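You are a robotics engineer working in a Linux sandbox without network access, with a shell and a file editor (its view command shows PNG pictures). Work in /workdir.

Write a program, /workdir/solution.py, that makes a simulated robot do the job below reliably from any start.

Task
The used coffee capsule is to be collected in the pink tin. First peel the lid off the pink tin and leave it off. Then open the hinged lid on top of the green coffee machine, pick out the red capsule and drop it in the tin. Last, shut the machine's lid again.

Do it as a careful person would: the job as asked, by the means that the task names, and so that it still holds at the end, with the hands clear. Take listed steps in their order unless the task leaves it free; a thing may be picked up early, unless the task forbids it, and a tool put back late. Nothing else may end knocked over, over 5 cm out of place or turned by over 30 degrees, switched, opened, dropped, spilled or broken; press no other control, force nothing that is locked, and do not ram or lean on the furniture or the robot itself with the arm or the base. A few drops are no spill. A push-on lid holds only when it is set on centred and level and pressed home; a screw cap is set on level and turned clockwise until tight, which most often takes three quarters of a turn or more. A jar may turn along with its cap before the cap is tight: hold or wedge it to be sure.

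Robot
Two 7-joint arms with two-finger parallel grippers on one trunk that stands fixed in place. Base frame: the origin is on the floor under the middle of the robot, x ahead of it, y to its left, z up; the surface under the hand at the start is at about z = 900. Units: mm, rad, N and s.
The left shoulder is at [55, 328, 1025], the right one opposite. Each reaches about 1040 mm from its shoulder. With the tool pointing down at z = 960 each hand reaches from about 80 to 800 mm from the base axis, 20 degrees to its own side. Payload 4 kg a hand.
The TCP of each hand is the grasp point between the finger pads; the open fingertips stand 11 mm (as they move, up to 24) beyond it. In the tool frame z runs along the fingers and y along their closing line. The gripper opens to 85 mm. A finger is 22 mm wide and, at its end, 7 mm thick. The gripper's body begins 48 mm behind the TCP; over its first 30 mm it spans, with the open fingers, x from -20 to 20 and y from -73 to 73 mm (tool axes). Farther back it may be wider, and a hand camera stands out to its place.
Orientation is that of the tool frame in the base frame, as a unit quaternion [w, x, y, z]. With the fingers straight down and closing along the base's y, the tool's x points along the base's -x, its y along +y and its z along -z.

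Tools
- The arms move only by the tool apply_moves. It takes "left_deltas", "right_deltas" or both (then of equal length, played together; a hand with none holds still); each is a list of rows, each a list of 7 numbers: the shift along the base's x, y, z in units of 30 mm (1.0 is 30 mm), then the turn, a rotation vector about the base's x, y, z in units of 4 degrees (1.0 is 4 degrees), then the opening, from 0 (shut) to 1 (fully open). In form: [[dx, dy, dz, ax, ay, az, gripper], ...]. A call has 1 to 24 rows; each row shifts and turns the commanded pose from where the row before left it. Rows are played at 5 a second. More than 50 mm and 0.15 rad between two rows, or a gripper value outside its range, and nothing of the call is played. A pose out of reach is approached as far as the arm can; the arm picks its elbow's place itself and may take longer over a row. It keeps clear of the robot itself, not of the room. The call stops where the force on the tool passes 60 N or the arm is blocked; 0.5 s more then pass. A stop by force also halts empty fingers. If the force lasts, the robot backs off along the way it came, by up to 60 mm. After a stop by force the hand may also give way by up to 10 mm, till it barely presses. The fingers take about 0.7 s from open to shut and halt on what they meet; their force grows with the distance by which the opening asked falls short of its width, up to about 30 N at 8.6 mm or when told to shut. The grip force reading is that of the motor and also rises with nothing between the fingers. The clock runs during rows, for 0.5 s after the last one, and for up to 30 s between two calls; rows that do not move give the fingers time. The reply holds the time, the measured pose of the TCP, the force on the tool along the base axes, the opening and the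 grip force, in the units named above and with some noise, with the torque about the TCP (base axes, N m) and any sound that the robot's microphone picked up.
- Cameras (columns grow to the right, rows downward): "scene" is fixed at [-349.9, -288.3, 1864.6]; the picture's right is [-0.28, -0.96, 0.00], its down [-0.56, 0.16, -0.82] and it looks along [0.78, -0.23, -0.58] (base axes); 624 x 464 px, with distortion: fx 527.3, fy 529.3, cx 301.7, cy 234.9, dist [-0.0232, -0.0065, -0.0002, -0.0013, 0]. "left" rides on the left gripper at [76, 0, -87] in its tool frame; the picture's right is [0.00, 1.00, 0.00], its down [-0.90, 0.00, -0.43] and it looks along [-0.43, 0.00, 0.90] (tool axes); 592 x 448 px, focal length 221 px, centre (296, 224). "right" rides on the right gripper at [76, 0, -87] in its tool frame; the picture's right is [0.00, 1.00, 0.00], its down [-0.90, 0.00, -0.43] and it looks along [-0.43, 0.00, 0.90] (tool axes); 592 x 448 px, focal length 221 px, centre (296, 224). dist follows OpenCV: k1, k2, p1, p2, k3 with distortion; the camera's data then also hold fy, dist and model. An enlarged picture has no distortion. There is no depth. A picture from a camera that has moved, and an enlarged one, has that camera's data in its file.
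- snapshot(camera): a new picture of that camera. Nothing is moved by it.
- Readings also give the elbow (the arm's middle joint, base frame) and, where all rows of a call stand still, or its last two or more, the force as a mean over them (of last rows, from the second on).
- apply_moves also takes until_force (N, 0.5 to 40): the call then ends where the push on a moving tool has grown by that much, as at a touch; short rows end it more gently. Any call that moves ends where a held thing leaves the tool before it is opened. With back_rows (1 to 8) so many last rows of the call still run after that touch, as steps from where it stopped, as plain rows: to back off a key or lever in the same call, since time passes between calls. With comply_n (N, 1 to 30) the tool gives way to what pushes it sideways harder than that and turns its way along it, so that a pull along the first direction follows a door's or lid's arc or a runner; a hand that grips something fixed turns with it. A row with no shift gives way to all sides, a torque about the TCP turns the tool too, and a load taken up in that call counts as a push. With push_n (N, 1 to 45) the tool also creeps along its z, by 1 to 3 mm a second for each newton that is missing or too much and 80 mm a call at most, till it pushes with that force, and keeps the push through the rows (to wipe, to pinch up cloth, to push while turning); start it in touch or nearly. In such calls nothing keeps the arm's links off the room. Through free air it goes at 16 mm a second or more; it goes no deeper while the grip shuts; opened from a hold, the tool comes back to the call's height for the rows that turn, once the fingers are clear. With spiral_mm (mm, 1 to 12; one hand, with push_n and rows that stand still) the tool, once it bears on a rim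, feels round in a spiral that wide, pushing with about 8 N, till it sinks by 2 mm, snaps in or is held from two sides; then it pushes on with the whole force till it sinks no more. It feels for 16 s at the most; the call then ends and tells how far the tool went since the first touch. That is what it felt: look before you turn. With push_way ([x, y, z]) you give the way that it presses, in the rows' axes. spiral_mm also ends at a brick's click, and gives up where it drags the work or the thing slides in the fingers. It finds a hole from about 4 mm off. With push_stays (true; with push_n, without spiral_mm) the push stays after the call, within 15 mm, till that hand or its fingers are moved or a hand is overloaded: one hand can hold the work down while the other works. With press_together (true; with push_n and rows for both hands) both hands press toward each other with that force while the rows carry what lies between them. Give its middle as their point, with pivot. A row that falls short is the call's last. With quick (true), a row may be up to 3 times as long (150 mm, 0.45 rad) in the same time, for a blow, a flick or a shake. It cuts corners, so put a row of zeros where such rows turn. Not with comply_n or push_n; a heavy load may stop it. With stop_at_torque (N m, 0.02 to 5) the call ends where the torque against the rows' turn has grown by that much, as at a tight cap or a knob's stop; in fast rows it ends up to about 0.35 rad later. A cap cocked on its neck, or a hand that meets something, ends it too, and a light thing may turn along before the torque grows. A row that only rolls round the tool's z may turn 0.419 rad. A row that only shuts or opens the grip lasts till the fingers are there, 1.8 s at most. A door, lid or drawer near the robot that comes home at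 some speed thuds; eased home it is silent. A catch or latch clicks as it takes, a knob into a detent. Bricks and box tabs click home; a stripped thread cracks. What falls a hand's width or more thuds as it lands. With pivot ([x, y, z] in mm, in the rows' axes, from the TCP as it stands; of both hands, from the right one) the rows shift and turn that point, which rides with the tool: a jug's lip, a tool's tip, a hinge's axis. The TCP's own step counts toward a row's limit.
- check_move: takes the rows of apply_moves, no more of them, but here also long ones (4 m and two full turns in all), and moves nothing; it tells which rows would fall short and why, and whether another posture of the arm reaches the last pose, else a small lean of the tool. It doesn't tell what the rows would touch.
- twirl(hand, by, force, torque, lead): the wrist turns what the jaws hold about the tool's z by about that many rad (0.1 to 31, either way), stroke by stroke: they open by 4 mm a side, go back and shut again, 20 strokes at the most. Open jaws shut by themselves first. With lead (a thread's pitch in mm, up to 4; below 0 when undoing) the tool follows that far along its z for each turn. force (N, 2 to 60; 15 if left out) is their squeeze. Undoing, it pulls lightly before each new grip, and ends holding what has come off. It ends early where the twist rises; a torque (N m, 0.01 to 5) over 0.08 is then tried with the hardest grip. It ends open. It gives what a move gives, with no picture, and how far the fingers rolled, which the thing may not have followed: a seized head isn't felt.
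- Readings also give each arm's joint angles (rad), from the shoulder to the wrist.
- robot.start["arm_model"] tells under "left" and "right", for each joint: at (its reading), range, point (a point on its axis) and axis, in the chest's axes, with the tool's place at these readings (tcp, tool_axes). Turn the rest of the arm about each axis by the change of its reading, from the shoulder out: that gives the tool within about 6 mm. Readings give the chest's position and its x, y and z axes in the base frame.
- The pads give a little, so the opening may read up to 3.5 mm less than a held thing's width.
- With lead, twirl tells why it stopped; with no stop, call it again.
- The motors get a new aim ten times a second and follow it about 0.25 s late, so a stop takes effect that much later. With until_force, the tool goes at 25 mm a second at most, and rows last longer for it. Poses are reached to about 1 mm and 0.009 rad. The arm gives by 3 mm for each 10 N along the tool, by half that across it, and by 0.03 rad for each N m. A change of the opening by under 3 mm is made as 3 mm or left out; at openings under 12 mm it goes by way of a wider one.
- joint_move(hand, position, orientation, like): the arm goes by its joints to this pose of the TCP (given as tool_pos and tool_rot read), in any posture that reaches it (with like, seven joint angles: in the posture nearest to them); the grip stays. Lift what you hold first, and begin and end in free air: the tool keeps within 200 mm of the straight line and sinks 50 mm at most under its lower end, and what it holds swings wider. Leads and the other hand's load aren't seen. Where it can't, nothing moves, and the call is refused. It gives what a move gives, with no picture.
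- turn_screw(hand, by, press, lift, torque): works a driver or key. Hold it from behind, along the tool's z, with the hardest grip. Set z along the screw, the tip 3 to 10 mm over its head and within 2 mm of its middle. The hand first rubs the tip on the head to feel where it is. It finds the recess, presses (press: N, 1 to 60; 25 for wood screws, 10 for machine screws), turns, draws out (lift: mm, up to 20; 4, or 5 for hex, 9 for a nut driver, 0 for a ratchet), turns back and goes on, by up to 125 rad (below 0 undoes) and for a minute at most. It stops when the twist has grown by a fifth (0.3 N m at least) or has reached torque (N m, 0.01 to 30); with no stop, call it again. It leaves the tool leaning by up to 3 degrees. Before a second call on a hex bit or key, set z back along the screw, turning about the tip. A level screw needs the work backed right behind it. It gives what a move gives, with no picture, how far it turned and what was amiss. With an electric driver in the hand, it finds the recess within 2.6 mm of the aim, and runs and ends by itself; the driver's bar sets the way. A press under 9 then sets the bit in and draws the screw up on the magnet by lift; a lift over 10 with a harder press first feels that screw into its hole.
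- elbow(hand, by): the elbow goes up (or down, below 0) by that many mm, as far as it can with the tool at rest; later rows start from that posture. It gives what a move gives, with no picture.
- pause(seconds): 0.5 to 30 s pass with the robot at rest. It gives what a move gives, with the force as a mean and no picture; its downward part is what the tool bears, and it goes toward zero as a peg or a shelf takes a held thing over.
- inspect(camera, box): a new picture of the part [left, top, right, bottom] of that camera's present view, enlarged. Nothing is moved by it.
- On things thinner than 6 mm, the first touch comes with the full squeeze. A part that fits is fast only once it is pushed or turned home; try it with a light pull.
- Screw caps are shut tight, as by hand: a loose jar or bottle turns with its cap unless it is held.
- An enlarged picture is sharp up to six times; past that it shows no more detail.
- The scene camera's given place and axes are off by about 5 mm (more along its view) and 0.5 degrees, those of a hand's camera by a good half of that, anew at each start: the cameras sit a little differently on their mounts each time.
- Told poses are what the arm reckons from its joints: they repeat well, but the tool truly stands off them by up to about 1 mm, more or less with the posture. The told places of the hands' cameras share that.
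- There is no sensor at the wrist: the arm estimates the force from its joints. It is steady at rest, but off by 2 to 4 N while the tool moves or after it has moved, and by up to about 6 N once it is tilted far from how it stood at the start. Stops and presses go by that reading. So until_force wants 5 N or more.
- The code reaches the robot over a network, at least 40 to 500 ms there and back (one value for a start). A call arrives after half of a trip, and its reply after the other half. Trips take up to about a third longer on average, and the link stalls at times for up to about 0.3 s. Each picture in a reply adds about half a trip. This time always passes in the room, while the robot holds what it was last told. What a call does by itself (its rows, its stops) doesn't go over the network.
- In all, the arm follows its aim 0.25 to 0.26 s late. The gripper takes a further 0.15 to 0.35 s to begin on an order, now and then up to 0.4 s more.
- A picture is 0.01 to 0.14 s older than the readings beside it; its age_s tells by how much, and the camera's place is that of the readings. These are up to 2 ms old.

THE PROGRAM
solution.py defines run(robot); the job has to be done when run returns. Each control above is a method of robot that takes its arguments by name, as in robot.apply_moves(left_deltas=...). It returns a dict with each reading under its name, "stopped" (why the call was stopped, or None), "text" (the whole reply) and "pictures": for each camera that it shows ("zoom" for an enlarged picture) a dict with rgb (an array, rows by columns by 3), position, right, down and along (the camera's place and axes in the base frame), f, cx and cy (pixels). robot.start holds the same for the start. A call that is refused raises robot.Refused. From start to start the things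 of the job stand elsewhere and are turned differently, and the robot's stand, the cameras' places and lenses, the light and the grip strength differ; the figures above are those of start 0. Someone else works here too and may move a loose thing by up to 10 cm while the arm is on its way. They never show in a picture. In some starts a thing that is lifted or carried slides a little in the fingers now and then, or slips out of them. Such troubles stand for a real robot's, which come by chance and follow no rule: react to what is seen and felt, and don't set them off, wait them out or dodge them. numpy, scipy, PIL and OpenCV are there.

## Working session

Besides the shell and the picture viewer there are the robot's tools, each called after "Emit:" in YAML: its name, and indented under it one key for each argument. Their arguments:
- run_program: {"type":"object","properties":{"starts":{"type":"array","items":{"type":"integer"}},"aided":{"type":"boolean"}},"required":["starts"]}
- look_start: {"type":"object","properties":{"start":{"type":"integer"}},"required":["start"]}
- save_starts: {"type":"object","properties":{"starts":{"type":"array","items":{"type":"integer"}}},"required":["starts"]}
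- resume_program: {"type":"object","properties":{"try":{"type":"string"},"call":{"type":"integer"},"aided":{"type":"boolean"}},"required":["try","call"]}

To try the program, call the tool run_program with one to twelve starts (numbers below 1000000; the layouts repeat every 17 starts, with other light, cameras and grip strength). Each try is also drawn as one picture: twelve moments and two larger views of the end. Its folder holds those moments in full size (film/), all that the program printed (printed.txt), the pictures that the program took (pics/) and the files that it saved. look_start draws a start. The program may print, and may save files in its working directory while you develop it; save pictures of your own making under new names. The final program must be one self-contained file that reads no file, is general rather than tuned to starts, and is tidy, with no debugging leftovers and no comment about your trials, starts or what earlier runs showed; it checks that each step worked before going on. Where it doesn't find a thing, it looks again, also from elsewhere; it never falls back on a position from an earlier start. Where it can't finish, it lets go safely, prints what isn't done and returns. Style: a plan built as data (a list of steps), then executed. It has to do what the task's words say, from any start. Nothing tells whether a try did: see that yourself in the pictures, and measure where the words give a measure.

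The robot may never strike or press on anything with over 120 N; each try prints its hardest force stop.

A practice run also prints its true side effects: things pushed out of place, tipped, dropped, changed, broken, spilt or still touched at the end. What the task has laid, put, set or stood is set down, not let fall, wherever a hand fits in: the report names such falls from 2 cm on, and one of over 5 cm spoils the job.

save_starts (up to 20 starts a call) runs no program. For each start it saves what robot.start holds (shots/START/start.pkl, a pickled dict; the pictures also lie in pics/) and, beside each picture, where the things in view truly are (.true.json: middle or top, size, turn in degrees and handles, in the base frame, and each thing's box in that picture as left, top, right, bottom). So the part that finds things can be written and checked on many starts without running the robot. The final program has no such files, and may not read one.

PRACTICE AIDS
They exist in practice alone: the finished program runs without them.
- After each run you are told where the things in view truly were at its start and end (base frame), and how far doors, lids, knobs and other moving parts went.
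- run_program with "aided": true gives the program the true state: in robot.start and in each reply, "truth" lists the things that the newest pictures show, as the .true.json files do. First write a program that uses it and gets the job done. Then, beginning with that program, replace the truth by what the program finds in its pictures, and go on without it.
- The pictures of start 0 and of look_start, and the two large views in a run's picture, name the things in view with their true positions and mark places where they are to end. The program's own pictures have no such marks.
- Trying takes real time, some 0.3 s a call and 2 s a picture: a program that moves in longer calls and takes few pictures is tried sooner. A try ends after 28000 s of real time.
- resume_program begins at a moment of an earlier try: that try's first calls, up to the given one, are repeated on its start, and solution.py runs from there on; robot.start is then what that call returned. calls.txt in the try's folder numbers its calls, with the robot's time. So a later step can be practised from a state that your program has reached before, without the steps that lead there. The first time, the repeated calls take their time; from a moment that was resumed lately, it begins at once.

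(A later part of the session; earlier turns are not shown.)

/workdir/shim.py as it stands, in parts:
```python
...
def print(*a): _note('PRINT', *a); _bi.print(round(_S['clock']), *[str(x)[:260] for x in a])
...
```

Emit:
run_program:
  starts: [18,20,22,23,24,25,26,27]
  aided: true

```text
start 18: the program ran to its end; ended at 175 s after 97 calls; force stops 0; side effects: none; picture: runs/021_start18/film.png
truly, at the start (base frame, mm): tea tin middle [273.0, -632.0, 956.0], turned 92.0 degrees; capsule lid middle [727.0, -582.0, 1113.0], turned to -0.0 degrees (shut 0.0, open 95.0); waste knob middle [468.0, 179.0, 908.0], turned to -0.0 degrees (shut 0.0, open 70.0); lid middle [273.0, -632.0, 1007.0], turned 92.0 degrees; cup stand middle [689.0, -542.0, 920.0], turned -137.0 degrees; tap spout middle [762.0, 133.0, 1148.0], turned to 0.0 degrees (shut -15.0, open 95.0)
truly, at the end (base frame, mm): tea tin middle [272.0, -634.0, 956.0], turned 93.0 degrees; capsule lid middle [727.0, -582.0, 1113.0], turned to -0.0 degrees (shut 0.0, open 95.0); cup stand middle [689.0, -542.0, 920.0], turned -137.0 degrees; kitchen roll middle [867.0, -487.0, 1040.0], turned -90.0 degrees; waste knob middle [468.0, 179.0, 908.0], turned to -0.0 degrees (shut 0.0, open 70.0); large cup button middle [804.0, -683.0, 1130.0], slid to -0.0 (shut 0.0, open 2.0); small cup button middle [822.0, -666.0, 1130.0], slid to -0.0 (shut 0.0, open 2.0); coffee machine middle [785.0, -645.0, 1014.0], turned -137.0 degrees; small white pot middle [711.0, -612.0, 1445.0], turned -90.0 degrees; charger cord middle [914.0, -554.0, 1079.0]; slatted wooden block middle [903.0, -333.0, 1031.0], turned -91.0 degrees; sweetener box middle [766.0, -609.0, 1451.0], turned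 -165.0 degrees; small cream jug middle [818.0, -590.0, 1455.0], turned -118.0 degrees; kitchen roll holder middle [867.0, -487.0, 1064.0], turned -104.0 degrees; ristretto coffee capsule middle [766.0, -609.0, 1482.0], turned -90.0 degrees; frother lid middle [689.0, -820.0, 1080.0], turned -152.0 degrees
truly, parts that move: capsule lid turns from 0 (shut) to 95 (open) degrees: -0 at the start, -0 to 94.6 on the way, -0 at the end; waste knob turns from 0 (shut) to 70 (open) degrees: -0 at the start, -0 to -0 on the way, -0 at the end; tap spout turns from -15 (shut) to 95 (open) degrees: 0 at the start, 0 to 0 on the way, 0 at the end; frother button slides from 0 (shut) to 2 (open) mm: -0 at the start, -0 to -0 on the way, -0 at the end; small cup button slides from 0 (shut) to 2 (open) mm: -0 at the start, -0 to -0 on the way, -0 at the end; large cup button slides from 0 (shut) to 2 (open) mm: -0 at the start, -0 to -0 on the way, -0 at the end
175 Done: the capsule is in the open tin and the machine's lid is shut.

start 20: the program ran to its end; ended at 177 s after 99 calls; force stops 0; side effects: none; picture: runs/021_start20/film.png
truly, at the start (base frame, mm): tea tin middle [184.0, -525.0, 956.0], turned 121.0 degrees; capsule lid middle [777.0, -532.0, 1113.0], turned to -0.0 degrees (shut 0.0, open 95.0); lid middle [184.0, -525.0, 1007.0], turned 121.0 degrees; teacup middle [120.0, -707.0, 931.0], turned -154.0 degrees; espresso cup middle [196.0, -831.0, 928.0], turned -144.0 degrees; waste knob middle [518.0, 229.0, 908.0], turned to -0.0 degrees (shut 0.0, open 70.0); espresso cup middle [105.0, -877.0, 928.0], turned 166.0 degrees; saucer middle [-27.0, -737.0, 910.0], turned -164.0 degrees; ramekin middle [260.0, -767.0, 1456.0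], turned -165.0 degrees; mild roast coffee capsule middle [3.0, -883.0, 913.0], turned -90.0 degrees; mild roast coffee capsule middle [20.0, -942.0, 913.0], turned -90.0 degrees; strawberry jam jar middle [368.0, -748.0, 1484.0], turned -165.0 degrees
truly, at the end (base frame, mm): tea tin middle [182.0, -526.0, 956.0], turned 123.0 degrees; capsule lid middle [777.0, -532.0, 1113.0], turned to -0.0 degrees (shut 0.0, open 95.0);  coffee capsule middle [184.0, -531.0, 917.0], turned -163.0 degrees; cup stand middle [739.0, -492.0, 920.0], turned -137.0 degrees; kitchen roll middle [917.0, -437.0, 1040.0], turned -90.0 degrees; small cup button middle [872.0, -616.0, 1130.0], slid to -0.0 (shut 0.0, open 2.0); large cup button middle [854.0, -633.0, 1130.0], slid to -0.0 (shut 0.0, open 2.0); waste knob middle [518.0, 229.0, 908.0], turned to -0.0 degrees (shut 0.0, open 70.0); coffee machine middle [835.0, -595.0, 1014.0], turned -137.0 degrees; small white pot middle [761.0, -562.0, 1445.0], turned -90.0 degrees; charger cord middle [964.0, -504.0, 1079.0]; slatted wooden block middle [953.0, -283.0, 1031.0], turned -91.0 degrees; sweetener box middle [816.0, -559.0, 1451.0], turned -165.0 degrees; honey jar middle [713.0, -615.0, 1471.0], turned -145.0 degrees; kitchen roll holder middle [917.0, -437.0, 1064.0], turned -104.0 degrees; small cream jug middle [868.0, -540.0, 1455.0], turned -118.0 degrees
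truly, parts that move: capsule lid turns from 0 (shut) to 95 (open) degrees: -0 at the start, -0 to 94.3 on the way, -0 at the end; waste knob turns from 0 (shut) to 70 (open) degrees: -0 at the start, -0 to -0 on the way, -0 at the end; frother button slides from 0 (shut) to 2 (open) mm: -0 at the start, -0 to -0 on the way, -0 at the end; large cup button slides from 0 (shut) to 2 (open) mm: -0 at the start, -0 to -0 on the way, -0 at the end; small cup button slides from 0 (shut) to 2 (open) mm: -0 at the start, -0 to -0 on the way, -0 at the end
176 Done: the capsule is in the open tin and the machine's lid is shut.

start 22: the program ran to its end; ended at 194 s after 97 calls; force stops 0; side effects: none; picture: runs/021_start22/film.png
truly, at the start (base frame, mm): tea tin middle [438.0, -554.0, 956.0], turned 44.0 degrees; capsule lid middle [777.0, -532.0, 1113.0], turned to -0.0 degrees (shut 0.0, open 95.0); lid middle [438.0, -554.0, 1007.0], turned 44.0 degrees; waste knob middle [518.0, 229.0, 908.0], turned to -0.0 degrees (shut 0.0, open 70.0); teacup middle [362.0, -707.0, 931.0], turned -154.0 degrees
truly, at the end (base frame, mm): tea tin middle [442.0, -553.0, 956.0], turned 47.0 degrees; capsule lid middle [777.0, -531.0, 1113.0], turned to -0.0 degrees (shut 0.0, open 95.0); cup stand middle [739.0, -492.0, 920.0], turned -137.0 degrees; kitchen roll middle [917.0, -437.0, 1040.0], turned -90.0 degrees; waste knob middle [518.0, 229.0, 908.0], turned to -0.0 degrees (shut 0.0, open 70.0); large cup button middle [854.0, -633.0, 1130.0], slid to -0.0 (shut 0.0, open 2.0); small cup button middle [872.0, -616.0, 1130.0], slid to -0.0 (shut 0.0, open 2.0); coffee machine middle [835.0, -594.0, 1014.0], turned -137.0 degrees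; small white pot middle [761.0, -562.0, 1445.0], turned -90.0 degrees; charger cord middle [964.0, -504.0, 1079.0]; slatted wooden block middle [953.0, -283.0, 1031.0], turned -91.0 degrees; sweetener box middle [816.0, -559.0, 1451.0], turned -165.0 degrees; honey jar middle [713.0, -615.0, 1471.0], turned -145.0 degrees; kitchen roll holder middle [917.0, -437.0, 1064.0], turned -104.0 degrees; small cream jug middle [868.0, -540.0, 1455.0], turned -118.0 degrees; ristretto coffee capsule middle [816.0, -559.0, 1482.0], turned -90.0 degrees
truly, parts that move: capsule lid turns from 0 (shut) to 95 (open) degrees: -0 at the start, -0 to 95 on the way, -0 at the end; waste knob turns from 0 (shut) to 70 (open) degrees: -0 at the start, -0 to -0 on the way, -0 at the end; frother button slides from 0 (shut) to 2 (open) mm: -0 at the start, -0 to -0 on the way, -0 at the end; large cup button slides from 0 (shut) to 2 (open) mm: -0 at the start, -0 to -0 on the way, -0 at the end; small cup button slides from 0 (shut) to 2 (open) mm: -0 at the start, -0 to -0 on the way, -0 at the end
194 Done: the capsule is in the open tin and the machine's lid is shut.

start 23: the program ran to its end; ended at 600 s after 364 calls; force stops 0; side effects: tea tin tipped; tea tin was pushed out of place; picture: runs/021_start23/film.png
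truly, at the start (base frame, mm): tea tin middle [406.0, -542.0, 956.0], turned -124.0 degrees; capsule lid middle [777.0, -532.0, 1113.0], turned to -0.0 degrees (shut 0.0, open 95.0); teacup middle [253.0, -624.0, 931.0], turned -154.0 degrees; saucer middle [106.0, -655.0, 910.0], turned -164.0 degrees; espresso cup middle [238.0, -794.0, 928.0], turned 166.0 degrees; mild roast coffee capsule middle [136.0, -800.0, 913.0], turned -90.0 degrees; espresso cup middle [329.0, -748.0, 928.0], turned -144.0 degrees; waste knob middle [518.0, 229.0, 908.0], turned to -0.0 degrees (shut 0.0, open 70.0); dark roast coffee capsule middle [76.0, -817.0, 913.0], turned -90.0 degrees; lid middle [406.0, -542.0, 1007.0], turned -124.0 degrees; mild roast coffee capsule middle [153.0, -860.0, 913.0], turned -90.0 degrees; decaf coffee capsule middle [17.0, -833.0, 913.0], turned -90.0 degrees; dark roast coffee capsule middle [93.0, -876.0, 913.0], turned -90.0 degrees; decaf coffee capsule middle [33.0, -893.0, 913.0], turned -90.0 degrees; strawberry jam jar middle [368.0, -748.0, 1484.0], turned -165.0 degrees
truly, at the end (base frame, mm): tea tin middle [476.0, -591.0, 937.0], turned -123.0 degrees; capsule lid middle [813.0, -571.0, 1194.0], turned to 94.9 degrees (shut 0.0, open 95.0); waste knob middle [518.0, 229.0, 908.0], turned to -0.0 degrees (shut 0.0, open 70.0); lid middle [509.0, -376.0, 909.0], turned -154.0 degrees
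truly, parts that move: capsule lid turns from 0 (shut) to 95 (open) degrees: -0 at the start, -0 to 95 on the way, 94.9 at the end; waste knob turns from 0 (shut) to 70 (open) degrees: -0 at the start, -0 to -0 on the way, -0 at the end; small cup button slides from 0 (shut) to 2 (open) mm: -0 at the start, -0 to -0 on the way, -0 at the end; large cup button slides from 0 (shut) to 2 (open) mm: -0 at the start, -0 to -0 on the way, -0 at the end; frother button slides from 0 (shut) to 2 (open) mm: -0 at the start, -0 to -0 on the way, -0 at the end
152 Could not pick the capsule: stopped in row 5 (right hand): the held thing left the tool; the commanded pose is now the measured one
248 Could not see that the capsule is in the tin: the tin is not in view
316 Could not search the tin: the right hand fell short of its aim
391 Could not search the tin: the right hand fell short of its aim
462 Could not search the tin: the tin is not in view
528 Could not search the tin: the tin is not in view
594 Could not search the tin: the tin is not in view
600 Not done: the capsule is not in the tin; the machine's lid is not shut

start 24: the program ran to its end; ended at 182 s after 85 calls; force stops 0; side effects: none; picture: runs/021_start24/film.png
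truly, at the start (base frame, mm): tea tin middle [409.0, -442.0, 956.0], turned 179.0 degrees; capsule lid middle [777.0, -532.0, 1113.0], turned to -0.0 degrees (shut 0.0, open 95.0); lid middle [409.0, -442.0, 1007.0], turned 179.0 degrees; waste knob middle [518.0, 229.0, 908.0], turned to -0.0 degrees (shut 0.0, open 70.0); teacup middle [253.0, -650.0, 931.0], turned -154.0 degrees
truly, at the end (base frame, mm): tea tin middle [410.0, -446.0, 956.0], turned 177.0 degrees; capsule lid middle [776.0, -532.0, 1113.0], turned to -0.0 degrees (shut 0.0, open 95.0); cup stand middle [739.0, -492.0, 920.0], turned -137.0 degrees; kitchen roll middle [917.0, -437.0, 1040.0], turned -90.0 degrees; waste knob middle [518.0, 229.0, 908.0], turned to -0.0 degrees (shut 0.0, open 70.0); large cup button middle [854.0, -633.0, 1130.0], slid to -0.0 (shut 0.0, open 2.0); small cup button middle [872.0, -616.0, 1130.0], slid to -0.0 (shut 0.0, open 2.0); coffee machine middle [835.0, -595.0, 1014.0], turned -137.0 degrees; small white pot middle [761.0, -562.0, 1445.0], turned -90.0 degrees; charger cord middle [964.0, -504.0, 1079.0]; slatted wooden block middle [953.0, -283.0, 1031.0], turned -91.0 degrees; sweetener box middle [816.0, -559.0, 1451.0], turned -165.0 degrees; honey jar middle [713.0, -615.0, 1471.0], turned -145.0 degrees; small cream jug middle [868.0, -540.0, 1455.0], turned -118.0 degrees; kitchen roll holder middle [917.0, -437.0, 1064.0], turned -104.0 degrees; ristretto coffee capsule middle [816.0, -559.0, 1482.0], turned -90.0 degrees
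truly, parts that move: capsule lid turns from 0 (shut) to 95 (open) degrees: -0 at the start, -0 to 94.9 on the way, -0 at the end; waste knob turns from 0 (shut) to 70 (open) degrees: -0 at the start, -0 to -0 on the way, -0 at the end; frother button slides from 0 (shut) to 2 (open) mm: -0 at the start, -0 to -0 on the way, -0 at the end; small cup button slides from 0 (shut) to 2 (open) mm: -0 at the start, -0 to -0 on the way, -0 at the end; large cup button slides from 0 (shut) to 2 (open) mm: -0 at the start, -0 to -0 on the way, -0 at the end
182 Done: the capsule is in the open tin and the machine's lid is shut.

start 25: the program ran to its end; ended at 174 s after 85 calls; force stops 0; side effects: none; picture: runs/021_start25/film.png
truly, at the start (base frame, mm): tea tin middle [451.0, -428.0, 956.0], turned 168.0 degrees; capsule lid middle [777.0, -532.0, 1113.0], turned to -0.0 degrees (shut 0.0, open 95.0); lid middle [451.0, -428.0, 1007.0], turned 168.0 degrees; waste knob middle [518.0, 229.0, 908.0], turned to -0.0 degrees (shut 0.0, open 70.0); teacup middle [253.0, -606.0, 931.0], turned -154.0 degrees; espresso cup middle [329.0, -730.0, 928.0], turned -144.0 degrees
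truly, at the end (base frame, mm): tea tin middle [454.0, -429.0, 956.0], turned 168.0 degrees; capsule lid middle [777.0, -532.0, 1113.0], turned to -0.0 degrees (shut 0.0, open 95.0); cup stand middle [739.0, -492.0, 920.0], turned -137.0 degrees; kitchen roll middle [917.0, -437.0, 1040.0], turned -90.0 degrees; small cup button middle [872.0, -616.0, 1130.0], slid to -0.0 (shut 0.0, open 2.0); large cup button middle [854.0, -633.0, 1130.0], slid to -0.0 (shut 0.0, open 2.0); waste knob middle [518.0, 229.0, 908.0], turned to -0.0 degrees (shut 0.0, open 70.0); coffee machine middle [835.0, -595.0, 1014.0], turned -137.0 degrees; small white pot middle [761.0, -562.0, 1445.0], turned -90.0 degrees; charger cord middle [964.0, -504.0, 1079.0]; slatted wooden block middle [953.0, -283.0, 1031.0], turned -91.0 degrees; sweetener box middle [816.0, -559.0, 1451.0], turned -165.0 degrees; honey jar middle [713.0, -615.0, 1471.0], turned -145.0 degrees; kitchen roll holder middle [917.0, -437.0, 1064.0], turned -104.0 degrees; small cream jug middle [868.0, -540.0, 1455.0], turned -118.0 degrees; ristretto coffee capsule middle [816.0, -559.0, 1482.0], turned -90.0 degrees
truly, parts that move: capsule lid turns from 0 (shut) to 95 (open) degrees: -0 at the start, -0 to 95 on the way, -0 at the end; waste knob turns from 0 (shut) to 70 (open) degrees: -0 at the start, -0 to -0 on the way, -0 at the end; frother button slides from 0 (shut) to 2 (open) mm: -0 at the start, -0 to -0 on the way, -0 at the end; large cup button slides from 0 (shut) to 2 (open) mm: -0 at the start, -0 to -0 on the way, -0 at the end; small cup button slides from 0 (shut) to 2 (open) mm: -0 at the start, -0 to -0 on the way, -0 at the end
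174 Done: the capsule is in the open tin and the machine's lid is shut.

start 26: the program ran to its end; ended at 176 s after 86 calls; force stops 0; side effects: none; picture: runs/021_start26/film.png
truly, at the start (base frame, mm): tea tin middle [356.0, -520.0, 956.0], turned -159.0 degrees; capsule lid middle [777.0, -532.0, 1113.0], turned to -0.0 degrees (shut 0.0, open 95.0); teacup middle [253.0, -663.0, 931.0], turned -154.0 degrees; saucer middle [106.0, -694.0, 910.0], turned -164.0 degrees; lid middle [356.0, -520.0, 1007.0], turned -159.0 degrees; espresso cup middle [238.0, -833.0, 928.0], turned 166.0 degrees; waste knob middle [518.0, 229.0, 908.0], turned to -0.0 degrees (shut 0.0, open 70.0); mild roast coffee capsule middle [136.0, -839.0, 913.0], turned -90.0 degrees; espresso cup middle [329.0, -787.0, 928.0], turned -144.0 degrees; dark roast coffee capsule middle [76.0, -856.0, 913.0], turned -90.0 degrees; mild roast coffee capsule middle [153.0, -899.0, 913.0], turned -90.0 degrees; decaf coffee capsule middle [17.0, -872.0, 913.0], turned -90.0 degrees; dark roast coffee capsule middle [93.0, -915.0, 913.0], turned -90.0 degrees; ramekin middle [260.0, -767.0, 1456.0], turned -165.0 degrees; decaf coffee capsule middle [33.0, -932.0, 913.0], turned -90.0 degrees; strawberry jam jar middle [368.0, -748.0, 1484.0], turned -165.0 degrees
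truly, at the end (base frame, mm): tea tin middle [356.0, -520.0, 956.0], turned -159.0 degrees; capsule lid middle [777.0, -532.0, 1113.0], turned to -0.0 degrees (shut 0.0, open 95.0); cup stand middle [739.0, -492.0, 920.0], turned -137.0 degrees; lid middle [493.0, -414.0, 909.0], turned -159.0 degrees; kitchen roll middle [917.0, -437.0, 1040.0], turned -90.0 degrees; waste knob middle [518.0, 229.0, 908.0], turned to -0.0 degrees (shut 0.0, open 70.0); large cup button middle [854.0, -633.0, 1130.0], slid to -0.0 (shut 0.0, open 2.0); small cup button middle [872.0, -616.0, 1130.0], slid to -0.0 (shut 0.0, open 2.0); coffee machine middle [835.0, -595.0, 1014.0], turned -137.0 degrees; small white pot middle [761.0, -562.0, 1445.0], turned -90.0 degrees; charger cord middle [964.0, -504.0, 1079.0]; slatted wooden block middle [953.0, -283.0, 1031.0], turned -91.0 degrees; sweetener box middle [816.0, -559.0, 1451.0], turned -165.0 degrees; honey jar middle [713.0, -615.0, 1471.0], turned -145.0 degrees; kitchen roll holder middle [917.0, -437.0, 1064.0], turned -104.0 degrees; small cream jug middle [868.0, -540.0, 1455.0], turned -118.0 degrees
truly, parts that move: capsule lid turns from 0 (shut) to 95 (open) degrees: -0 at the start, -0 to 95 on the way, -0 at the end; waste knob turns from 0 (shut) to 70 (open) degrees: -0 at the start, -0 to -0 on the way, -0 at the end; frother button slides from 0 (shut) to 2 (open) mm: -0 at the start, -0 to -0 on the way, -0 at the end; large cup button slides from 0 (shut) to 2 (open) mm: -0 at the start, -0 to -0 on the way, -0 at the end; small cup button slides from 0 (shut) to 2 (open) mm: -0 at the start, -0 to -0 on the way, -0 at the end
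176 Done: the capsule is in the open tin and the machine's lid is shut.

start 27: the program ran to its end; ended at 199 s after 88 calls; force stops 0; side effects: none; picture: runs/021_start27/film.png
truly, at the start (base frame, mm): tea tin middle [396.0, -420.0, 956.0], turned 54.0 degrees; capsule lid middle [777.0, -532.0, 1113.0], turned to -0.0 degrees (shut 0.0, open 95.0); lid middle [396.0, -420.0, 1007.0], turned 54.0 degrees; waste knob middle [518.0, 229.0, 908.0], turned to -0.0 degrees (shut 0.0, open 70.0); teacup middle [253.0, -677.0, 931.0], turned -154.0 degrees
truly, at the end (base frame, mm): tea tin middle [396.0, -419.0, 956.0], turned 70.0 degrees; capsule lid middle [777.0, -532.0, 1113.0], turned to -0.0 degrees (shut 0.0, open 95.0); cup stand middle [739.0, -492.0, 920.0], turned -137.0 degrees; kitchen roll middle [917.0, -437.0, 1040.0], turned -90.0 degrees; waste knob middle [518.0, 229.0, 908.0], turned to -0.0 degrees (shut 0.0, open 70.0); large cup button middle [854.0, -633.0, 1130.0], slid to -0.0 (shut 0.0, open 2.0); small cup button middle [872.0, -616.0, 1130.0], slid to -0.0 (shut 0.0, open 2.0); coffee machine middle [835.0, -595.0, 1014.0], turned -137.0 degrees; small white pot middle [761.0, -562.0, 1445.0], turned -90.0 degrees; charger cord middle [964.0, -504.0, 1079.0]; slatted wooden block middle [953.0, -283.0, 1031.0], turned -91.0 degrees; sweetener box middle [816.0, -559.0, 1451.0], turned -165.0 degrees; honey jar middle [713.0, -615.0, 1471.0], turned -145.0 degrees; kitchen roll holder middle [917.0, -437.0, 1064.0], turned -104.0 degrees; small cream jug middle [868.0, -540.0, 1455.0], turned -118.0 degrees; ristretto coffee capsule middle [816.0, -559.0, 1482.0], turned -90.0 degrees
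truly, parts that move: capsule lid turns from 0 (shut) to 95 (open) degrees: -0 at the start, -0 to 95 on the way, -0 at the end; waste knob turns from 0 (shut) to 70 (open) degrees: -0 at the start, -0 to -0 on the way, -0 at the end; frother button slides from 0 (shut) to 2 (open) mm: -0 at the start, -0 to -0 on the way, -0 at the end; small cup button slides from 0 (shut) to 2 (open) mm: -0 at the start, -0 to -0 on the way, -0 at the end; large cup button slides from 0 (shut) to 2 (open) mm: -0 at the start, -0 to -0 on the way, -0 at the end
199 Done: the capsule is in the open tin and the machine's lid is shut.
```

```bash
cd /workdir; sed -n '/STEP find the capsule/,$p' runs/021_start23/log.txt | sed -e 's/np.float64//g' -e "s/('capsule lid'[^)]*)//" | cut -c1-250 | head -90
```

```text
STEP find the capsule
  68 r 135.0 [ 689.2 -439.6 1201.3] F [-2.5 -3.8  2.4] w 47.7 q [-0.1  0.5 -0.6  1.7  1.8  1.3 -2. ] el [ 245. -364. 1401.]  
  69 r 136.6 [ 715.  -466.  1115.6] F [-3.4 -2.2  3.2] w 47.7 q [-0.1  0.7 -0.5  1.8  2.   1.4 -2.3] el [ 311. -369. 1360.]  
  look 14 sight_capsule [('tea tin', [407.0, -544.0, 956.0], -124.0, 0), ('lid', [509.0, -376.0, 909.0], -154.0, 0), (' coffee capsule', [787.0, -543.0, 1085.0], -90.0, 0), ]
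  cpu 0.0 tin (array([ 407.6, -546.1]), (-34.3)) side 0 machine (array([ 821.3, -578.5]), array([-226.8,   91.8])) glow 0.17
STEP pick the capsule
  71 r 141.4 [ 776.8 -533.1 1104.8] F [-1.9 -3.1  3.4] w 47.7 q [-0.2  0.8 -0.5  1.6  2.1  1.2 -2.2] el [ 338. -402. 1332.]  
  72 r 143.8 [ 777.5 -532.  1099.7] F [-4.2 -3.5  3.9] w 47.7 q [-0.2  0.8 -0.5  1.6  2.1  1.2 -2.3] el [ 342. -402. 1329.] stopped in row 8 (right hand): the force on the tool changed by as much as was asked; the commanded pose now lies on the row's
  73 r 145.6 [ 776.8 -532.  1099.8] F [-2.4 -3.5  3.9] w 47.7 q [-0.2  0.8 -0.5  1.6  2.1  1.2 -2.3] el [ 341. -402. 1329.] stopped in row 5 (right hand): the force on the tool changed by as much as was asked; the commanded pose now lies on the row's
  74 r 146.6 [ 776.9 -532.  1100. ] F [-3.3 -3.7  3. ] w 47.7 q [-0.2  0.8 -0.5  1.6  2.1  1.2 -2.3] el [ 341. -401. 1330.]  
  75 r 148.5 [ 776.9 -531.8 1100.2] F [-2.8 -3.7  1.9] w 26.1 q [-0.2  0.8 -0.5  1.6  2.1  1.2 -2.3] el [ 341. -401. 1330.]  
  76 r 150.2 [ 777.  -532.  1118.1] F [-2.2 -3.8  2.4] w 26.1 q [-0.2  0.7 -0.5  1.6  2.1  1.2 -2.2] el [ 332. -400. 1338.]  
  77 r 151.8 [ 734.9 -487.6 1124.6] F [-4.4 -4.1  3.8] w 0.0 q [-0.2  0.7 -0.5  1.7  2.1  1.3 -2.3] el [ 313. -379. 1358.] stopped in row 5 (right hand): the held thing left the tool; the commanded pose is now the measured one 
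  cpu 0.0 tin (array([ 407.6, -546.1]), (-34.3)) side 0 machine (array([ 821.3, -578.5]), array([-226.8,   91.8])) glow 0.17
PRINT Could not pick the capsule: stopped in row 5 (right hand): the held thing left the tool; the commanded pose is now the measured one
  78 r 153.3 [ 734.9 -487.6 1124.6] F [-3.7 -4.3  3.9] w 24.0 q [-0.2  0.7 -0.5  1.7  2.1  1.3 -2.3] el [ 313. -379. 1358.]  
  79 r 154.3 [ 734.9 -487.5 1124.6] F [-3.7 -4.3  3.9] w 24.0 q [-0.2  0.7 -0.5  1.7  2.1  1.3 -2.3] el [ 313. -379. 1358.]  
  80 r 156.4 [ 672.9 -422.2 1134.1] F [-1.9 -3.9  1.8] w 24.0 q [-0.   0.6 -0.5  1.8  1.9  1.4 -2.3] el [ 286. -347. 1379.]  
  81 r 157.4 [ 673.2 -422.5 1133.7] F [-2.8 -4.1  2.5] w 24.0 q [-0.   0.6 -0.5  1.8  1.9  1.4 -2.3] el [ 287. -347. 1379.]  
  82 r 161.3 [ 361.4 -375.4 1190.2] F [-1.6 -0.4  2.8] w 24.0 q [-0.  -0.3  0.1  1.7  0.   1.4 -0. ] el [ -54. -330. 1430.]  
  83 r 162.5 [ 361.5 -375.7 1189.9] F [-0.1 -0.3  1.8] w 24.0 q [-0.1 -0.3  0.   1.7  0.   1.4 -0. ] el [ -52. -320. 1430.]  
STEP find the capsule
  84 r 166.8 [ 691.4 -440.6 1200.2] F [-2.5 -3.8  2.1] w 46.8 q [ 0.   0.4 -0.4  1.7  1.8  1.2 -2.1] el [ 233. -335. 1408.]  
  85 r 169.1 [ 716.5 -466.8 1115.4] F [-3.1 -4.3  3.6] w 46.8 q [ 0.   0.6 -0.3  1.8  2.   1.2 -2.4] el [ 302. -335. 1369.]  
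  look 15 sight_capsule [('tea tin', [407.0, -544.0, 956.0], -124.0, 0), ('lid', [509.0, -376.0, 909.0], -154.0, 0), (' coffee capsule', [739.0, -494.0, 1085.0], -152.0, 105), ]
  cpu 0.0 tin (array([ 407.6, -546.1]), (-34.3)) side 0 machine (array([ 821.3, -578.5]), array([-226.8,   91.8])) glow 0.17
STEP search by the machine
  87 r 172.2 [ 630.2 -374.7 1189.9] F [-2.6 -1.8  3.5] w 84.9 q [-0.   0.3 -0.5  1.5  1.1  1.2 -1.6] el [ 186. -339. 1426.]  
  look 16 search_by_machine [('tea tin', [407.0, -544.0, 956.0], -124.0, 0), ('lid', [509.0, -376.0, 909.0], -154.0, 0), (' coffee capsule', [739.0, -494.0, 1085.0], -152.0, 105), ]
  89 r 174.4 [ 550.8 -449.6 1190. ] F [-1.7 -3.4  4. ] w 84.9 q [-0.4 -0.1 -0.3  1.9  0.6  0.5 -0.8] el [  18. -319. 1443.]  
  look 17 search_by_machine [('tea tin', [407.0, -544.0, 956.0], -124.0, 0), ('lid', [509.0, -376.0, 909.0], -154.0, 0), (' coffee capsule', [739.0, -494.0, 1085.0], -152.0, 105), ]
  91 r 178.4 [ 710.5 -299.7 1190.7] F [-4.5 -1.6  1. ] w 84.9 q [ 0.4  0.8 -0.3  0.6  1.2  1.8 -1.5] el [ 350. -226. 1311.]  
  look 18 search_by_machine [('tea tin', [407.0, -544.0, 956.0], -124.0, 0), ('lid', [509.0, -376.0, 909.0], -154.0, 0), (' coffee capsule', [739.0, -494.0, 1085.0], -152.0, 105), ]
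  93 r 181.3 [ 675.7 -427.1 1115.9] F [-3.  -4.2  1.8] w 84.9 q [ 0.2  0.6 -0.2  1.9  1.9  1.3 -2.4] el [ 278. -295. 1383.]  
  94 r 182.7 [ 675.8 -427.1 1115.9] F [-3.  -4.5  1.5] w 56.7 q [ 0.2  0.6 -0.2  1.9  1.9  1.3 -2.4] el [ 278. -295. 1383.]  
  look 19 sight_capsule [('tea tin', [407.0, -544.0, 956.0], -124.0, 0), ('lid', [509.0, -376.0, 909.0], -154.0, 0), (' coffee capsule', [739.0, -494.0, 1085.0], -152.0, 105), ]
  cpu 0.4 tin (array([ 407.6, -546.1]), (-34.3)) side 0 machine (array([ 821.3, -578.5]), array([-226.8,   91.8])) glow 0.17
STEP pick the capsule
  96 r 187.9 [ 746.  -500.3 1104.7] F [-2.8 -4.5  1.9] w 56.7 q [ 0.   0.7 -0.1  1.7  2.   1.1 -2.4] el [ 317. -325. 1358.]  
  97 r 190.3 [ 746.6 -500.5 1090.4] F [-3.  -3.4  2.1] w 56.7 q [ 0.   0.7 -0.1  1.7  2.   1.1 -2.4] el [ 325. -325. 1351.]  
  98 r 191.2 [ 746.3 -500.2 1091.3] F [-3.1 -3.5  2.2] w 56.7 q [ 0.   0.7 -0.1  1.7  2.   1.1 -2.4] el [ 325. -325. 1352.]  
  99 r 192.8 [ 746.3 -500.2 1091.4] F [-3.1 -3.5  2.3] w 32.7 q [ 0.   0.7 -0.1  1.7  2.   1.1 -2.4] el [ 325. -325. 1352.]  
  100 r 194.5 [ 746.5 -500.2 1109.2] F [-2.5 -3.6  1.9] w 32.7 q [ 0.   0.7 -0.1  1.7  2.   1.1 -2.4] el [ 315. -326. 1360.]  
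  101 r 196.8 [ 678.3 -427.9 1120.2] F [-2.6 -3.   1.6] w 32.7 q [ 0.2  0.6 -0.2  1.9  1.9  1.3 -2.4] el [ 276. -296. 1384.]  
  102 r 197.8 [ 678.5 -428.  1119.8] F [-2.7 -2.9  1.7] w 32.7 q [ 0.2  0.6 -0.2  1.9  1.9  1.3 -2.4] el [ 276. -296. 1384.]  
  cpu 0.0 tin (array([ 407.6, -546.1]), (-34.3)) side 0 machine (array([ 821.3, -578.5]), array([-226.8,   91.8])) glow 0.17
STEP drop the capsule in the tin
  103 r 201.7 [ 370.2 -522.7 1075.1] F [-2.   0.1  2.6] w 32.7 q [-0.1 -0.1  0.4  1.9  0.1  1.  -0.1] el [   6. -332. 1442.]  
  look 20 sight_tin [('tea tin', [407.0, -544.0, 956.0], -124.0, 0), ('lid', [509.0, -376.0, 909.0], -154.0, 0), (' coffee capsule', [362.0, -518.0, 1080.0], -85.0, 40), ]
  105 r 204.1 [ 412.1 -548.8 1050.2] F [-1.7  1.3  0.3] w 32.7 q [-0.2  0.3  0.5  1.6 -0.1  1.4  0.2] el [ 174. -356. 1429.]  
  106 r 206.4 [ 412.5 -548.4 1012.3] F [-1.5  1.2  1.7] w 32.7 q [-0.2  0.3  0.5  1.6 -0.2  1.2  0.2] el [ 183. -359. 1426.]  
  107 r 207.7 [ 412.2 -548.  1011.9] F [-1.4  1.6  1.7] w 44.1 q [-0.2  0.3  0.5  1.6 -0.2  1.2  0.2] el [ 184. -359. 1426.]  thud
  108 r 209.3 [ 411.8 -548.5 1049.6] F [-1.8 -1.1 -1.5] w 43.5 q [-0.2  0.3  0.5  1.6 -0.1  1.3  0.1] el [ 172. -357. 1430.]  
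  cpu 0.5 tin (array([ 407.3, -546.1]), (-34.3)) side 0 machine (array([ 821.3, -578.5]), array([-226.8,   91.8])) glow 0.13
STEP see that the capsule is in the tin
  109 r 210.9 [ 370.9 -522.9 1075.6] F [-0.1 -1.7  1.3] w 85.5 q [-0.1 -0.1  0.4  1.9  0.1  1.  -0.1] el [   6. -332. 1442.]  
  look 21 sight_tin [('tea tin', [477.0, -592.0, 937.0], -123.0, 89), ('lid', [509.0, -376.0, 909.0], -154.0, 0), (' coffee capsule', [462.0, -579.0, 923.0], -50.0, 153), ]
  111 r 213.2 [ 302.2 -480.6 1074.6] F [-0.1  1.3  2.1] w 85.2 q [-0.1 -0.4  0.3  2.1  0.2  1.  -0.2] el [ -83. -328. 1420.]  
  look 22 sight_tin [('tea tin', [476.0, -591.0, 937.0], -123.0, 90), ('lid', [509.0, -376.0, 909.0], -154.0, 0), (' coffee capsule', [462.0, -579.0, 923.0], -50.0, 153), ]
  113 r 216.5 [ 334.  -582.5 1074.9] F [-3.3 -1.   2. ] w 85.2 q [-0.1 -0.1  0.6  1.9  0.1  1.  -0.1] el [   9. -331. 1443.]  
  look 23 sight_tin [('tea tin', [476.0, -591.0, 937.0], -123.0, 90), ('lid', [509.0, -376.0, 909.0], -154.0, 0), (' coffee capsule', [462.0, -579.0, 923.0], -50.0, 153), ]
  115 r 219.8 [ 437.9 -563.8 1074.4] F [-2.7  1.3  2.2] w 85.2 q [-0.1  0.1  0.5  1.8 -0.1  1.   0.1] el [  95. -339. 1444.]  
  look 24 sight_tin [('tea tin', [476.0, -591.0, 937.0], -123.0, 90), ('lid', [509.0, -376.0, 909.0], -154.0, 0), (' coffee capsule', [462.0, -579.0, 923.0], -50.0, 153), ]
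  117 r 222.5 [ 408.7 -461.1 1075. ] F [-0.4 -2.1  0.4] w 85.2 q [ 0.1 -0.1  0.4  1.9  0.1  1.  -0.1] el [  17. -338. 1443.]  
  look 25 sight_tin [('tea tin', [476.0, -591.0, 937.0], -123.0, 90), ('lid', [509.0, -376.0, 909.0], -154.0, 0), (' coffee capsule', [462.0, -579.0, 923.0], -50.0, 153), ]
  119 r 224.6 [ 327.2 -431.  1075. ] F [-2.2  1.   0.7] w 85.2 q [ 0.1 -0.3  0.3  2.1  0.2  1.  -0.2] el [ -78. -346. 1422.]  
  120 r 228.7 [ -78.3 -607.9 1189.7] F [-1.1  0.3  0.1] w 85.2 q [-0.6 -0.6  0.6  1.7  0.6  1.6 -0.7] el [-128. -213. 1383.]  
  look 26 sweep [('tea tin', [476.0, -591.0, 937.0], -123.0, 90), ('lid', [509.0, -376.0, 909.0], -154.0, 0), (' coffee capsule', [462.0, -579.0, 923.0], -50.0, 153), ]
  122 r 231.5 [  50.9 -638.3 1188.9] F [-0.7 -2.5  0.2] w 85.2 q [-0.4 -0.5  0.6  1.7  0.5  1.5 -0.6] el [-125. -265. 1397.]  
  look 27 sweep [('tea tin', [476.0, -591.0, 937.0], -123.0, 90), ('lid', [509.0, -376.0, 909.0], -154.0, 0), (' coffee capsule', [462.0, -579.0, 923.0], -50.0, 153), ]
  124 r 233.5 [ 182.9 -612.  1188.9] F [-1.8 -0.3  2.2] w 85.2 q [-0.2 -0.4  0.5  1.7  0.4  1.4 -0.5] el [-108. -305. 1410.]  
  look 28 sweep [('tea tin', [476.0, -591.0, 937.0], -123.0, 90), ('lid', [509.0, -376.0, 909.0], -154.0, 0), (' coffee capsule', [462.0, -579.0, 923.0], -50.0, 153), ]
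  126 r 235.4 [ 290.7 -531.7 1189. ] F [-1.4 -0.3  1.9] w 85.2 q [ 0.  -0.4  0.4  1.7  0.3  1.3 -0.3] el [ -93. -338. 1417.]  
  look 29 sweep [('tea tin', [476.0, -591.0, 937.0], -123.0, 90), ('lid', [509.0, -376.0, 909.0], -154.0, 0), (' coffee capsule', [462.0, -579.0, 923.0], -50.0, 153), ]
  128 r 237.4 [ 355.3 -413.7 1189.4] F [0.  0.8 1.9] w 85.2 q [ 0.2 -0.3  0.3  1.7  0.2  1.3 -0.2] el [ -75. -360. 1422.]  
  look 30 sweep [('tea tin', [476.0, -591.0, 937.0], -123.0, 90), ('lid', [509.0, -376.0, 909.0], -154.0, 0), (' coffee capsule', [462.0, -579.0, 923.0], -50.0, 153), ]
  130 r 239.3 [ 362.5 -279.3 1189.3] F [-2.  -0.2  2.7] w 85.2 q [ 0.4 -0.3  0.1  1.7  0.1  1.3 -0.1] el [ -61. -382. 1425.]  
  look 31 sweep [('tea tin', [476.0, -591.0, 937.0], -123.0, 90), ('lid', [509.0, -376.0, 909.0], -154.0, 0), (' coffee capsule', [462.0, -579.0, 923.0], -50.0, 153), ]
  132 r 242.0 [ 313.7 -155.5 1188.9] F [-0.8  0.6  2.4] w 85.2 q [ 0.5 -0.3 -0.   1.7 -0.   1.3  0. ] el [ -49. -399. 1425.]  
  look 32 sweep [('tea tin', [476.0, -591.0, 937.0], -123.0, 90), ('lid', [509.0, -376.0, 909.0], -154.0, 0), (' coffee capsule', [462.0, -579.0, 923.0], -50.0, 153), ]
  134 r 245.0 [ 228.   -52.5 1073.2] F [-0.1  0.6  1.7] w 85.2 q [ 0.7 -0.2 -0.3  2.  -0.1  1.   0.1] el [  -4. -391. 1436.]  
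  look 33 sight_tin [('tea tin', [476.0, -591.0, 937.0], -123.0, 90), ('lid', [509.0, -376.0, 909.0], -154.0, 0), (' coffee capsule', [462.0, -579.0, 923.0], -50.0, 153), ]
  136 r 248.4 [ 140.4 -216.1 1073.2] F [0.2 0.7 3. ] w 85.2 q [ 0.7 -0.7 -0.   2.2 -0.1  1.3  0.2] el [-148. -520. 1337.]  
  look 34 sight_tin [('tea tin', [476.0, -591.0, 937.0], -123.0, 90), ('lid', [509.0, -376.0, 909.0], -154.0, 0), (' coffee capsule', [462.0, -579.0, 923.0], -50.0, 153), ]
  cpu 3.7 tin (array([ 407.3, -546.1]), (-34.3)) side 0 machine (array([ 821.3, -578.5]), array([-226.8,   91.8])) glow 0.13
PRINT Could not see that the capsule is in the tin: the tin is not in view
  138 r 250.3 [ 140.8 -215.9 1073.4] F [0.1 0.9 3.2] w 85.2 q [ 0.7 -0.7 -0.   2.2 -0.1  1.3  0.2] el [-147. -519. 1339.]  
  139 r 252.7 [ 241.2  -78.8 1189. ] F [-2.6  1.   2.4] w 85.2 q [ 0.7 -0.3 -0.2  1.7 -0.1  1.4  0.1] el [ -21. -402. 1431.]  
  140 r 254.1 [ 238.8  -79.7 1190.2] F [ 1.  -0.5  1.9] w 85.2 q [ 0.9 -0.3 -0.   1.7 -0.   1.4  0. ] el [  -6. -417. 1431.]  
STEP find the capsule
```

View /workdir/runs/021_start23/film.png

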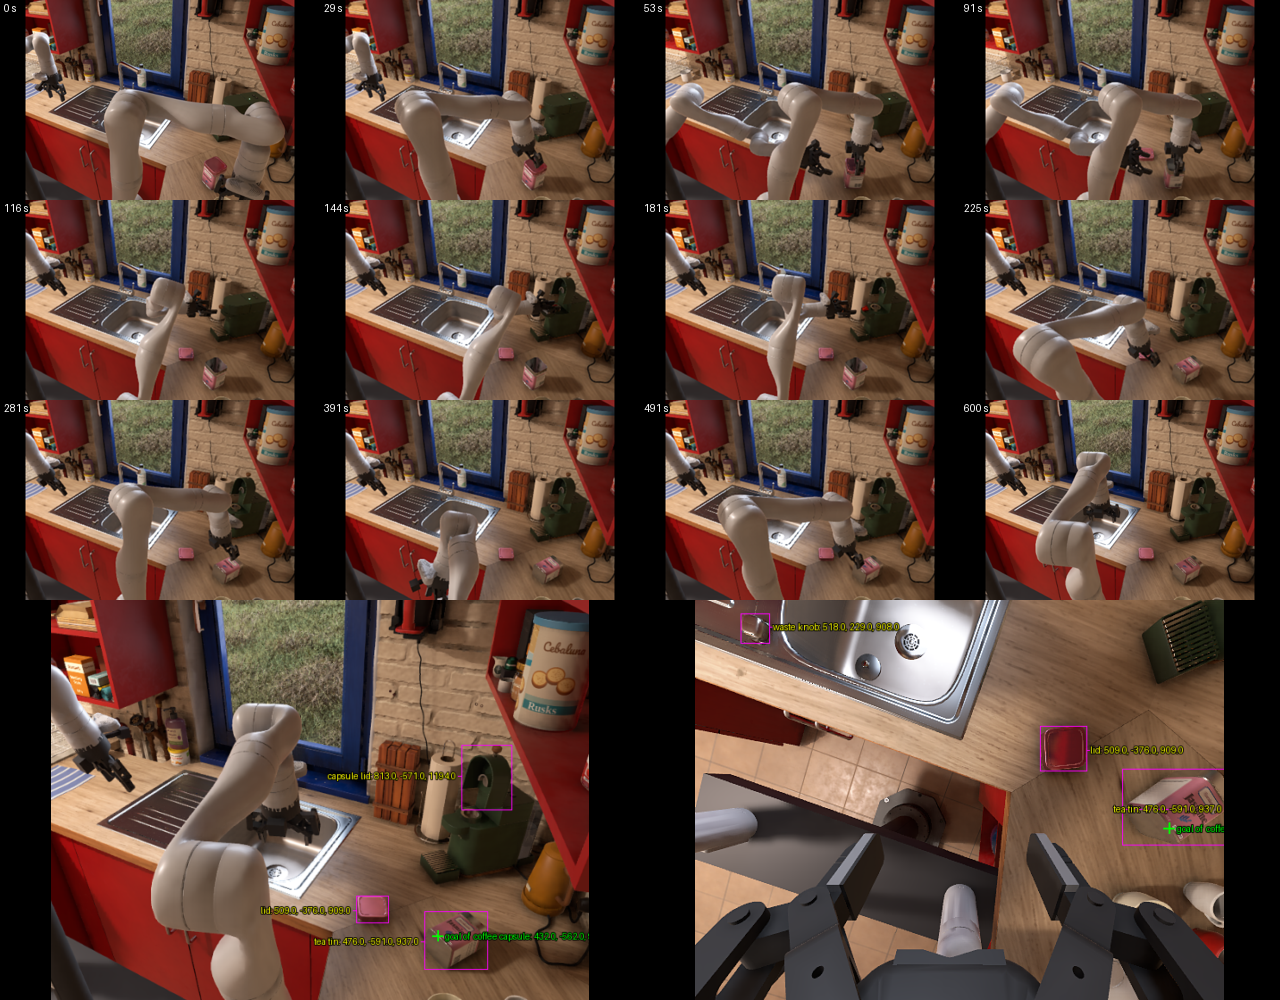

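```bash
cd /workdir && cat > solution.py <<'E'
import numpy as np
def run(robot):
    def tr(tag):
        r=robot.snapshot(camera='scene'); 
        print(tag,r['clock'],r['right_tool_pos'],r['right_gripper_width'],[(t['name'],t['centre'],t.get('yaw'),t.get('tilt')) for t in r['truth'] if t['name'] in('tea tin',' coffee capsule')])
        r=robot.snapshot(camera='right'); 
        print('   ',[(t['name'],t['centre'],t.get('yaw'),t.get('tilt')) for t in r['truth'] if t['name'] in('tea tin',' coffee capsule')])
    tr('after release')
    g=robot.start['right_gripper_width']/85
    r=robot.apply_moves(right_deltas=[[0,0,38/30/4,0,0,0,44.7/85]]*4); print(r.get('heard'))
    tr('risen')
    robot.pause(seconds=2)
    tr('wait')
E
grep -n "" runs/021_start23/calls.txt | sed -n 104,111p
```

```text
104:104 201.9 s snapshot
105:105 204.1 s apply_moves
106:106 206.4 s apply_moves
107:107 207.7 s apply_moves
108:108 209.3 s apply_moves
109:109 210.9 s apply_moves
110:110 211.1 s snapshot
111:111 213.2 s apply_moves
```

Emit:
resume_program:
  try: "021_start23"
  call: 107
  aided: true

```text
start 23: the program crashed; ended at 208 s after 1 calls; force stops 0; side effects: tea tin is still touched; picture: runs/022_start23/film.png
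truly, at the start (base frame, mm): tea tin middle [406.0, -542.0, 956.0], turned -124.0 degrees; capsule lid middle [777.0, -532.0, 1113.0], turned to -0.0 degrees (shut 0.0, open 95.0); teacup middle [253.0, -624.0, 931.0], turned -154.0 degrees; saucer middle [106.0, -655.0, 910.0], turned -164.0 degrees; espresso cup middle [238.0, -794.0, 928.0], turned 166.0 degrees; mild roast coffee capsule middle [136.0, -800.0, 913.0], turned -90.0 degrees; espresso cup middle [329.0, -748.0, 928.0], turned -144.0 degrees; waste knob middle [518.0, 229.0, 908.0], turned to -0.0 degrees (shut 0.0, open 70.0); dark roast coffee capsule middle [76.0, -817.0, 913.0], turned -90.0 degrees; lid middle [406.0, -542.0, 1007.0], turned -124.0 degrees; mild roast coffee capsule middle [153.0, -860.0, 913.0], turned -90.0 degrees; decaf coffee capsule middle [17.0, -833.0, 913.0], turned -90.0 degrees; dark roast coffee capsule middle [93.0, -876.0, 913.0], turned -90.0 degrees; decaf coffee capsule middle [33.0, -893.0, 913.0], turned -90.0 degrees; strawberry jam jar middle [368.0, -748.0, 1484.0], turned -165.0 degrees
truly, at the end (base frame, mm): tea tin middle [407.0, -545.0, 957.0], turned -124.0 degrees; capsule lid middle [813.0, -571.0, 1194.0], turned to 94.9 degrees (shut 0.0, open 95.0); teacup middle [253.0, -624.0, 931.0], turned -154.0 degrees; lid middle [509.0, -376.0, 909.0], turned -154.0 degrees; espresso cup middle [329.0, -748.0, 928.0], turned -144.0 degrees; waste knob middle [518.0, 229.0, 908.0], turned to -0.0 degrees (shut 0.0, open 70.0); frother cord middle [588.0, -807.0, 909.0]; saucer middle [106.0, -655.0, 910.0], turned -164.0 degrees; cup stand middle [739.0, -492.0, 920.0], turned -137.0 degrees; frother button middle [716.0, -725.0, 954.0], slid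 to -0.0 (shut 0.0, open 2.0); frother plug middle [587.0, -880.0, 985.0], turned -164.0 degrees; milk frother middle [720.0, -780.0, 992.0], turned -152.0 degrees; coffee machine plug middle [673.0, -856.0, 985.0], turned -165.0 degrees; frother lid middle [739.0, -770.0, 1080.0], turned -152.0 degrees; frother base middle [739.0, -770.0, 912.0], turned -90.0 degrees; coffee machine middle [835.0, -595.0, 1014.0], turned -137.0 degrees
truly, parts that move: capsule lid turns from 0 (shut) to 95 (open) degrees: -0 at the start, -0 to 95 on the way, 94.9 at the end; waste knob turns from 0 (shut) to 70 (open) degrees: -0 at the start, -0 to -0 on the way, -0 at the end; small cup button slides from 0 (shut) to 2 (open) mm: -0 at the start, -0 to -0 on the way, -0 at the end; large cup button slides from 0 (shut) to 2 (open) mm: -0 at the start, -0 to -0 on the way, -0 at the end; frother button slides from 0 (shut) to 2 (open) mm: -0 at the start, -0 to -0 on the way, -0 at the end
Traceback (most recent call last):
  File "solution.py", line 8, in run
    tr('after release')
    ~~^^^^^^^^^^^^^^^^^
  File "solution.py", line 5, in tr
    print(tag,r['clock'],r['right_tool_pos'],r['right_gripper_width'],[(t['name'],t['centre'],t.get('yaw'),t.get('tilt')) for t in r['truth'] if t['name'] in('tea tin',' coffee capsule')])
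              ~^^^^^^^^^
KeyError: 'clock'
```

```bash
cd /workdir && sed -i "s/r\['clock'\],r\['right_tool_pos'\],r\['right_gripper_width'\],//" solution.py
```

```text
(no output)
```

Emit:
resume_program:
  try: "021_start23"
  call: 107
  aided: true

```text
start 23: the program ran to its end; ended at 214 s after 8 calls; force stops 0; side effects: tea tin is still touched; picture: runs/023_start23/film.png
truly, at the start (base frame, mm): tea tin middle [406.0, -542.0, 956.0], turned -124.0 degrees; capsule lid middle [777.0, -532.0, 1113.0], turned to -0.0 degrees (shut 0.0, open 95.0); teacup middle [253.0, -624.0, 931.0], turned -154.0 degrees; saucer middle [106.0, -655.0, 910.0], turned -164.0 degrees; espresso cup middle [238.0, -794.0, 928.0], turned 166.0 degrees; mild roast coffee capsule middle [136.0, -800.0, 913.0], turned -90.0 degrees; espresso cup middle [329.0, -748.0, 928.0], turned -144.0 degrees; waste knob middle [518.0, 229.0, 908.0], turned to -0.0 degrees (shut 0.0, open 70.0); dark roast coffee capsule middle [76.0, -817.0, 913.0], turned -90.0 degrees; lid middle [406.0, -542.0, 1007.0], turned -124.0 degrees; mild roast coffee capsule middle [153.0, -860.0, 913.0], turned -90.0 degrees; decaf coffee capsule middle [17.0, -833.0, 913.0], turned -90.0 degrees; dark roast coffee capsule middle [93.0, -876.0, 913.0], turned -90.0 degrees; decaf coffee capsule middle [33.0, -893.0, 913.0], turned -90.0 degrees; strawberry jam jar middle [368.0, -748.0, 1484.0], turned -165.0 degrees
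truly, at the end (base frame, mm): tea tin middle [407.0, -545.0, 994.0], turned -124.0 degrees; capsule lid middle [813.0, -571.0, 1194.0], turned to 94.9 degrees (shut 0.0, open 95.0); teacup middle [253.0, -624.0, 931.0], turned -154.0 degrees; lid middle [509.0, -376.0, 909.0], turned -154.0 degrees; espresso cup middle [329.0, -748.0, 928.0], turned -144.0 degrees; espresso cup middle [238.0, -794.0, 928.0], turned 166.0 degrees; waste knob middle [518.0, 229.0, 908.0], turned to -0.0 degrees (shut 0.0, open 70.0); frother cord middle [588.0, -807.0, 909.0]; saucer middle [106.0, -655.0, 910.0], turned -164.0 degrees; cup stand middle [739.0, -492.0, 920.0], turned -137.0 degrees; frother button middle [716.0, -725.0, 954.0], slid to -0.0 (shut 0.0, open 2.0); frother plug middle [587.0, -880.0, 985.0], turned -164.0 degrees; frother lid middle [739.0, -770.0, 1080.0], turned -152.0 degrees; mild roast coffee capsule middle [136.0, -800.0, 913.0], turned -90.0 degrees; milk frother middle [720.0, -780.0, 992.0], turned -152.0 degrees; coffee machine plug middle [673.0, -856.0, 985.0], turned -165.0 degrees
truly, parts that move: capsule lid turns from 0 (shut) to 95 (open) degrees: -0 at the start, -0 to 94.9 on the way, 94.9 at the end; waste knob turns from 0 (shut) to 70 (open) degrees: -0 at the start, -0 to -0 on the way, -0 at the end; frother button slides from 0 (shut) to 2 (open) mm: -0 at the start, -0 to -0 on the way, -0 at the end
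after release [('tea tin', [407.0, -545.0, 957.0], -124.0, 0), (' coffee capsule', [409.0, -547.0, 917.0], -76.0, 0)]
    [('tea tin', [407.0, -545.0, 957.0], -124.0, 0)]
None
risen [('tea tin', [407.0, -545.0, 994.0], -124.0, 0)]
    [('tea tin', [407.0, -545.0, 994.0], -124.0, 0)]
wait [('tea tin', [407.0, -545.0, 994.0], -124.0, 0)]
    [('tea tin', [407.0, -545.0, 994.0], -124.0, 0)]
```

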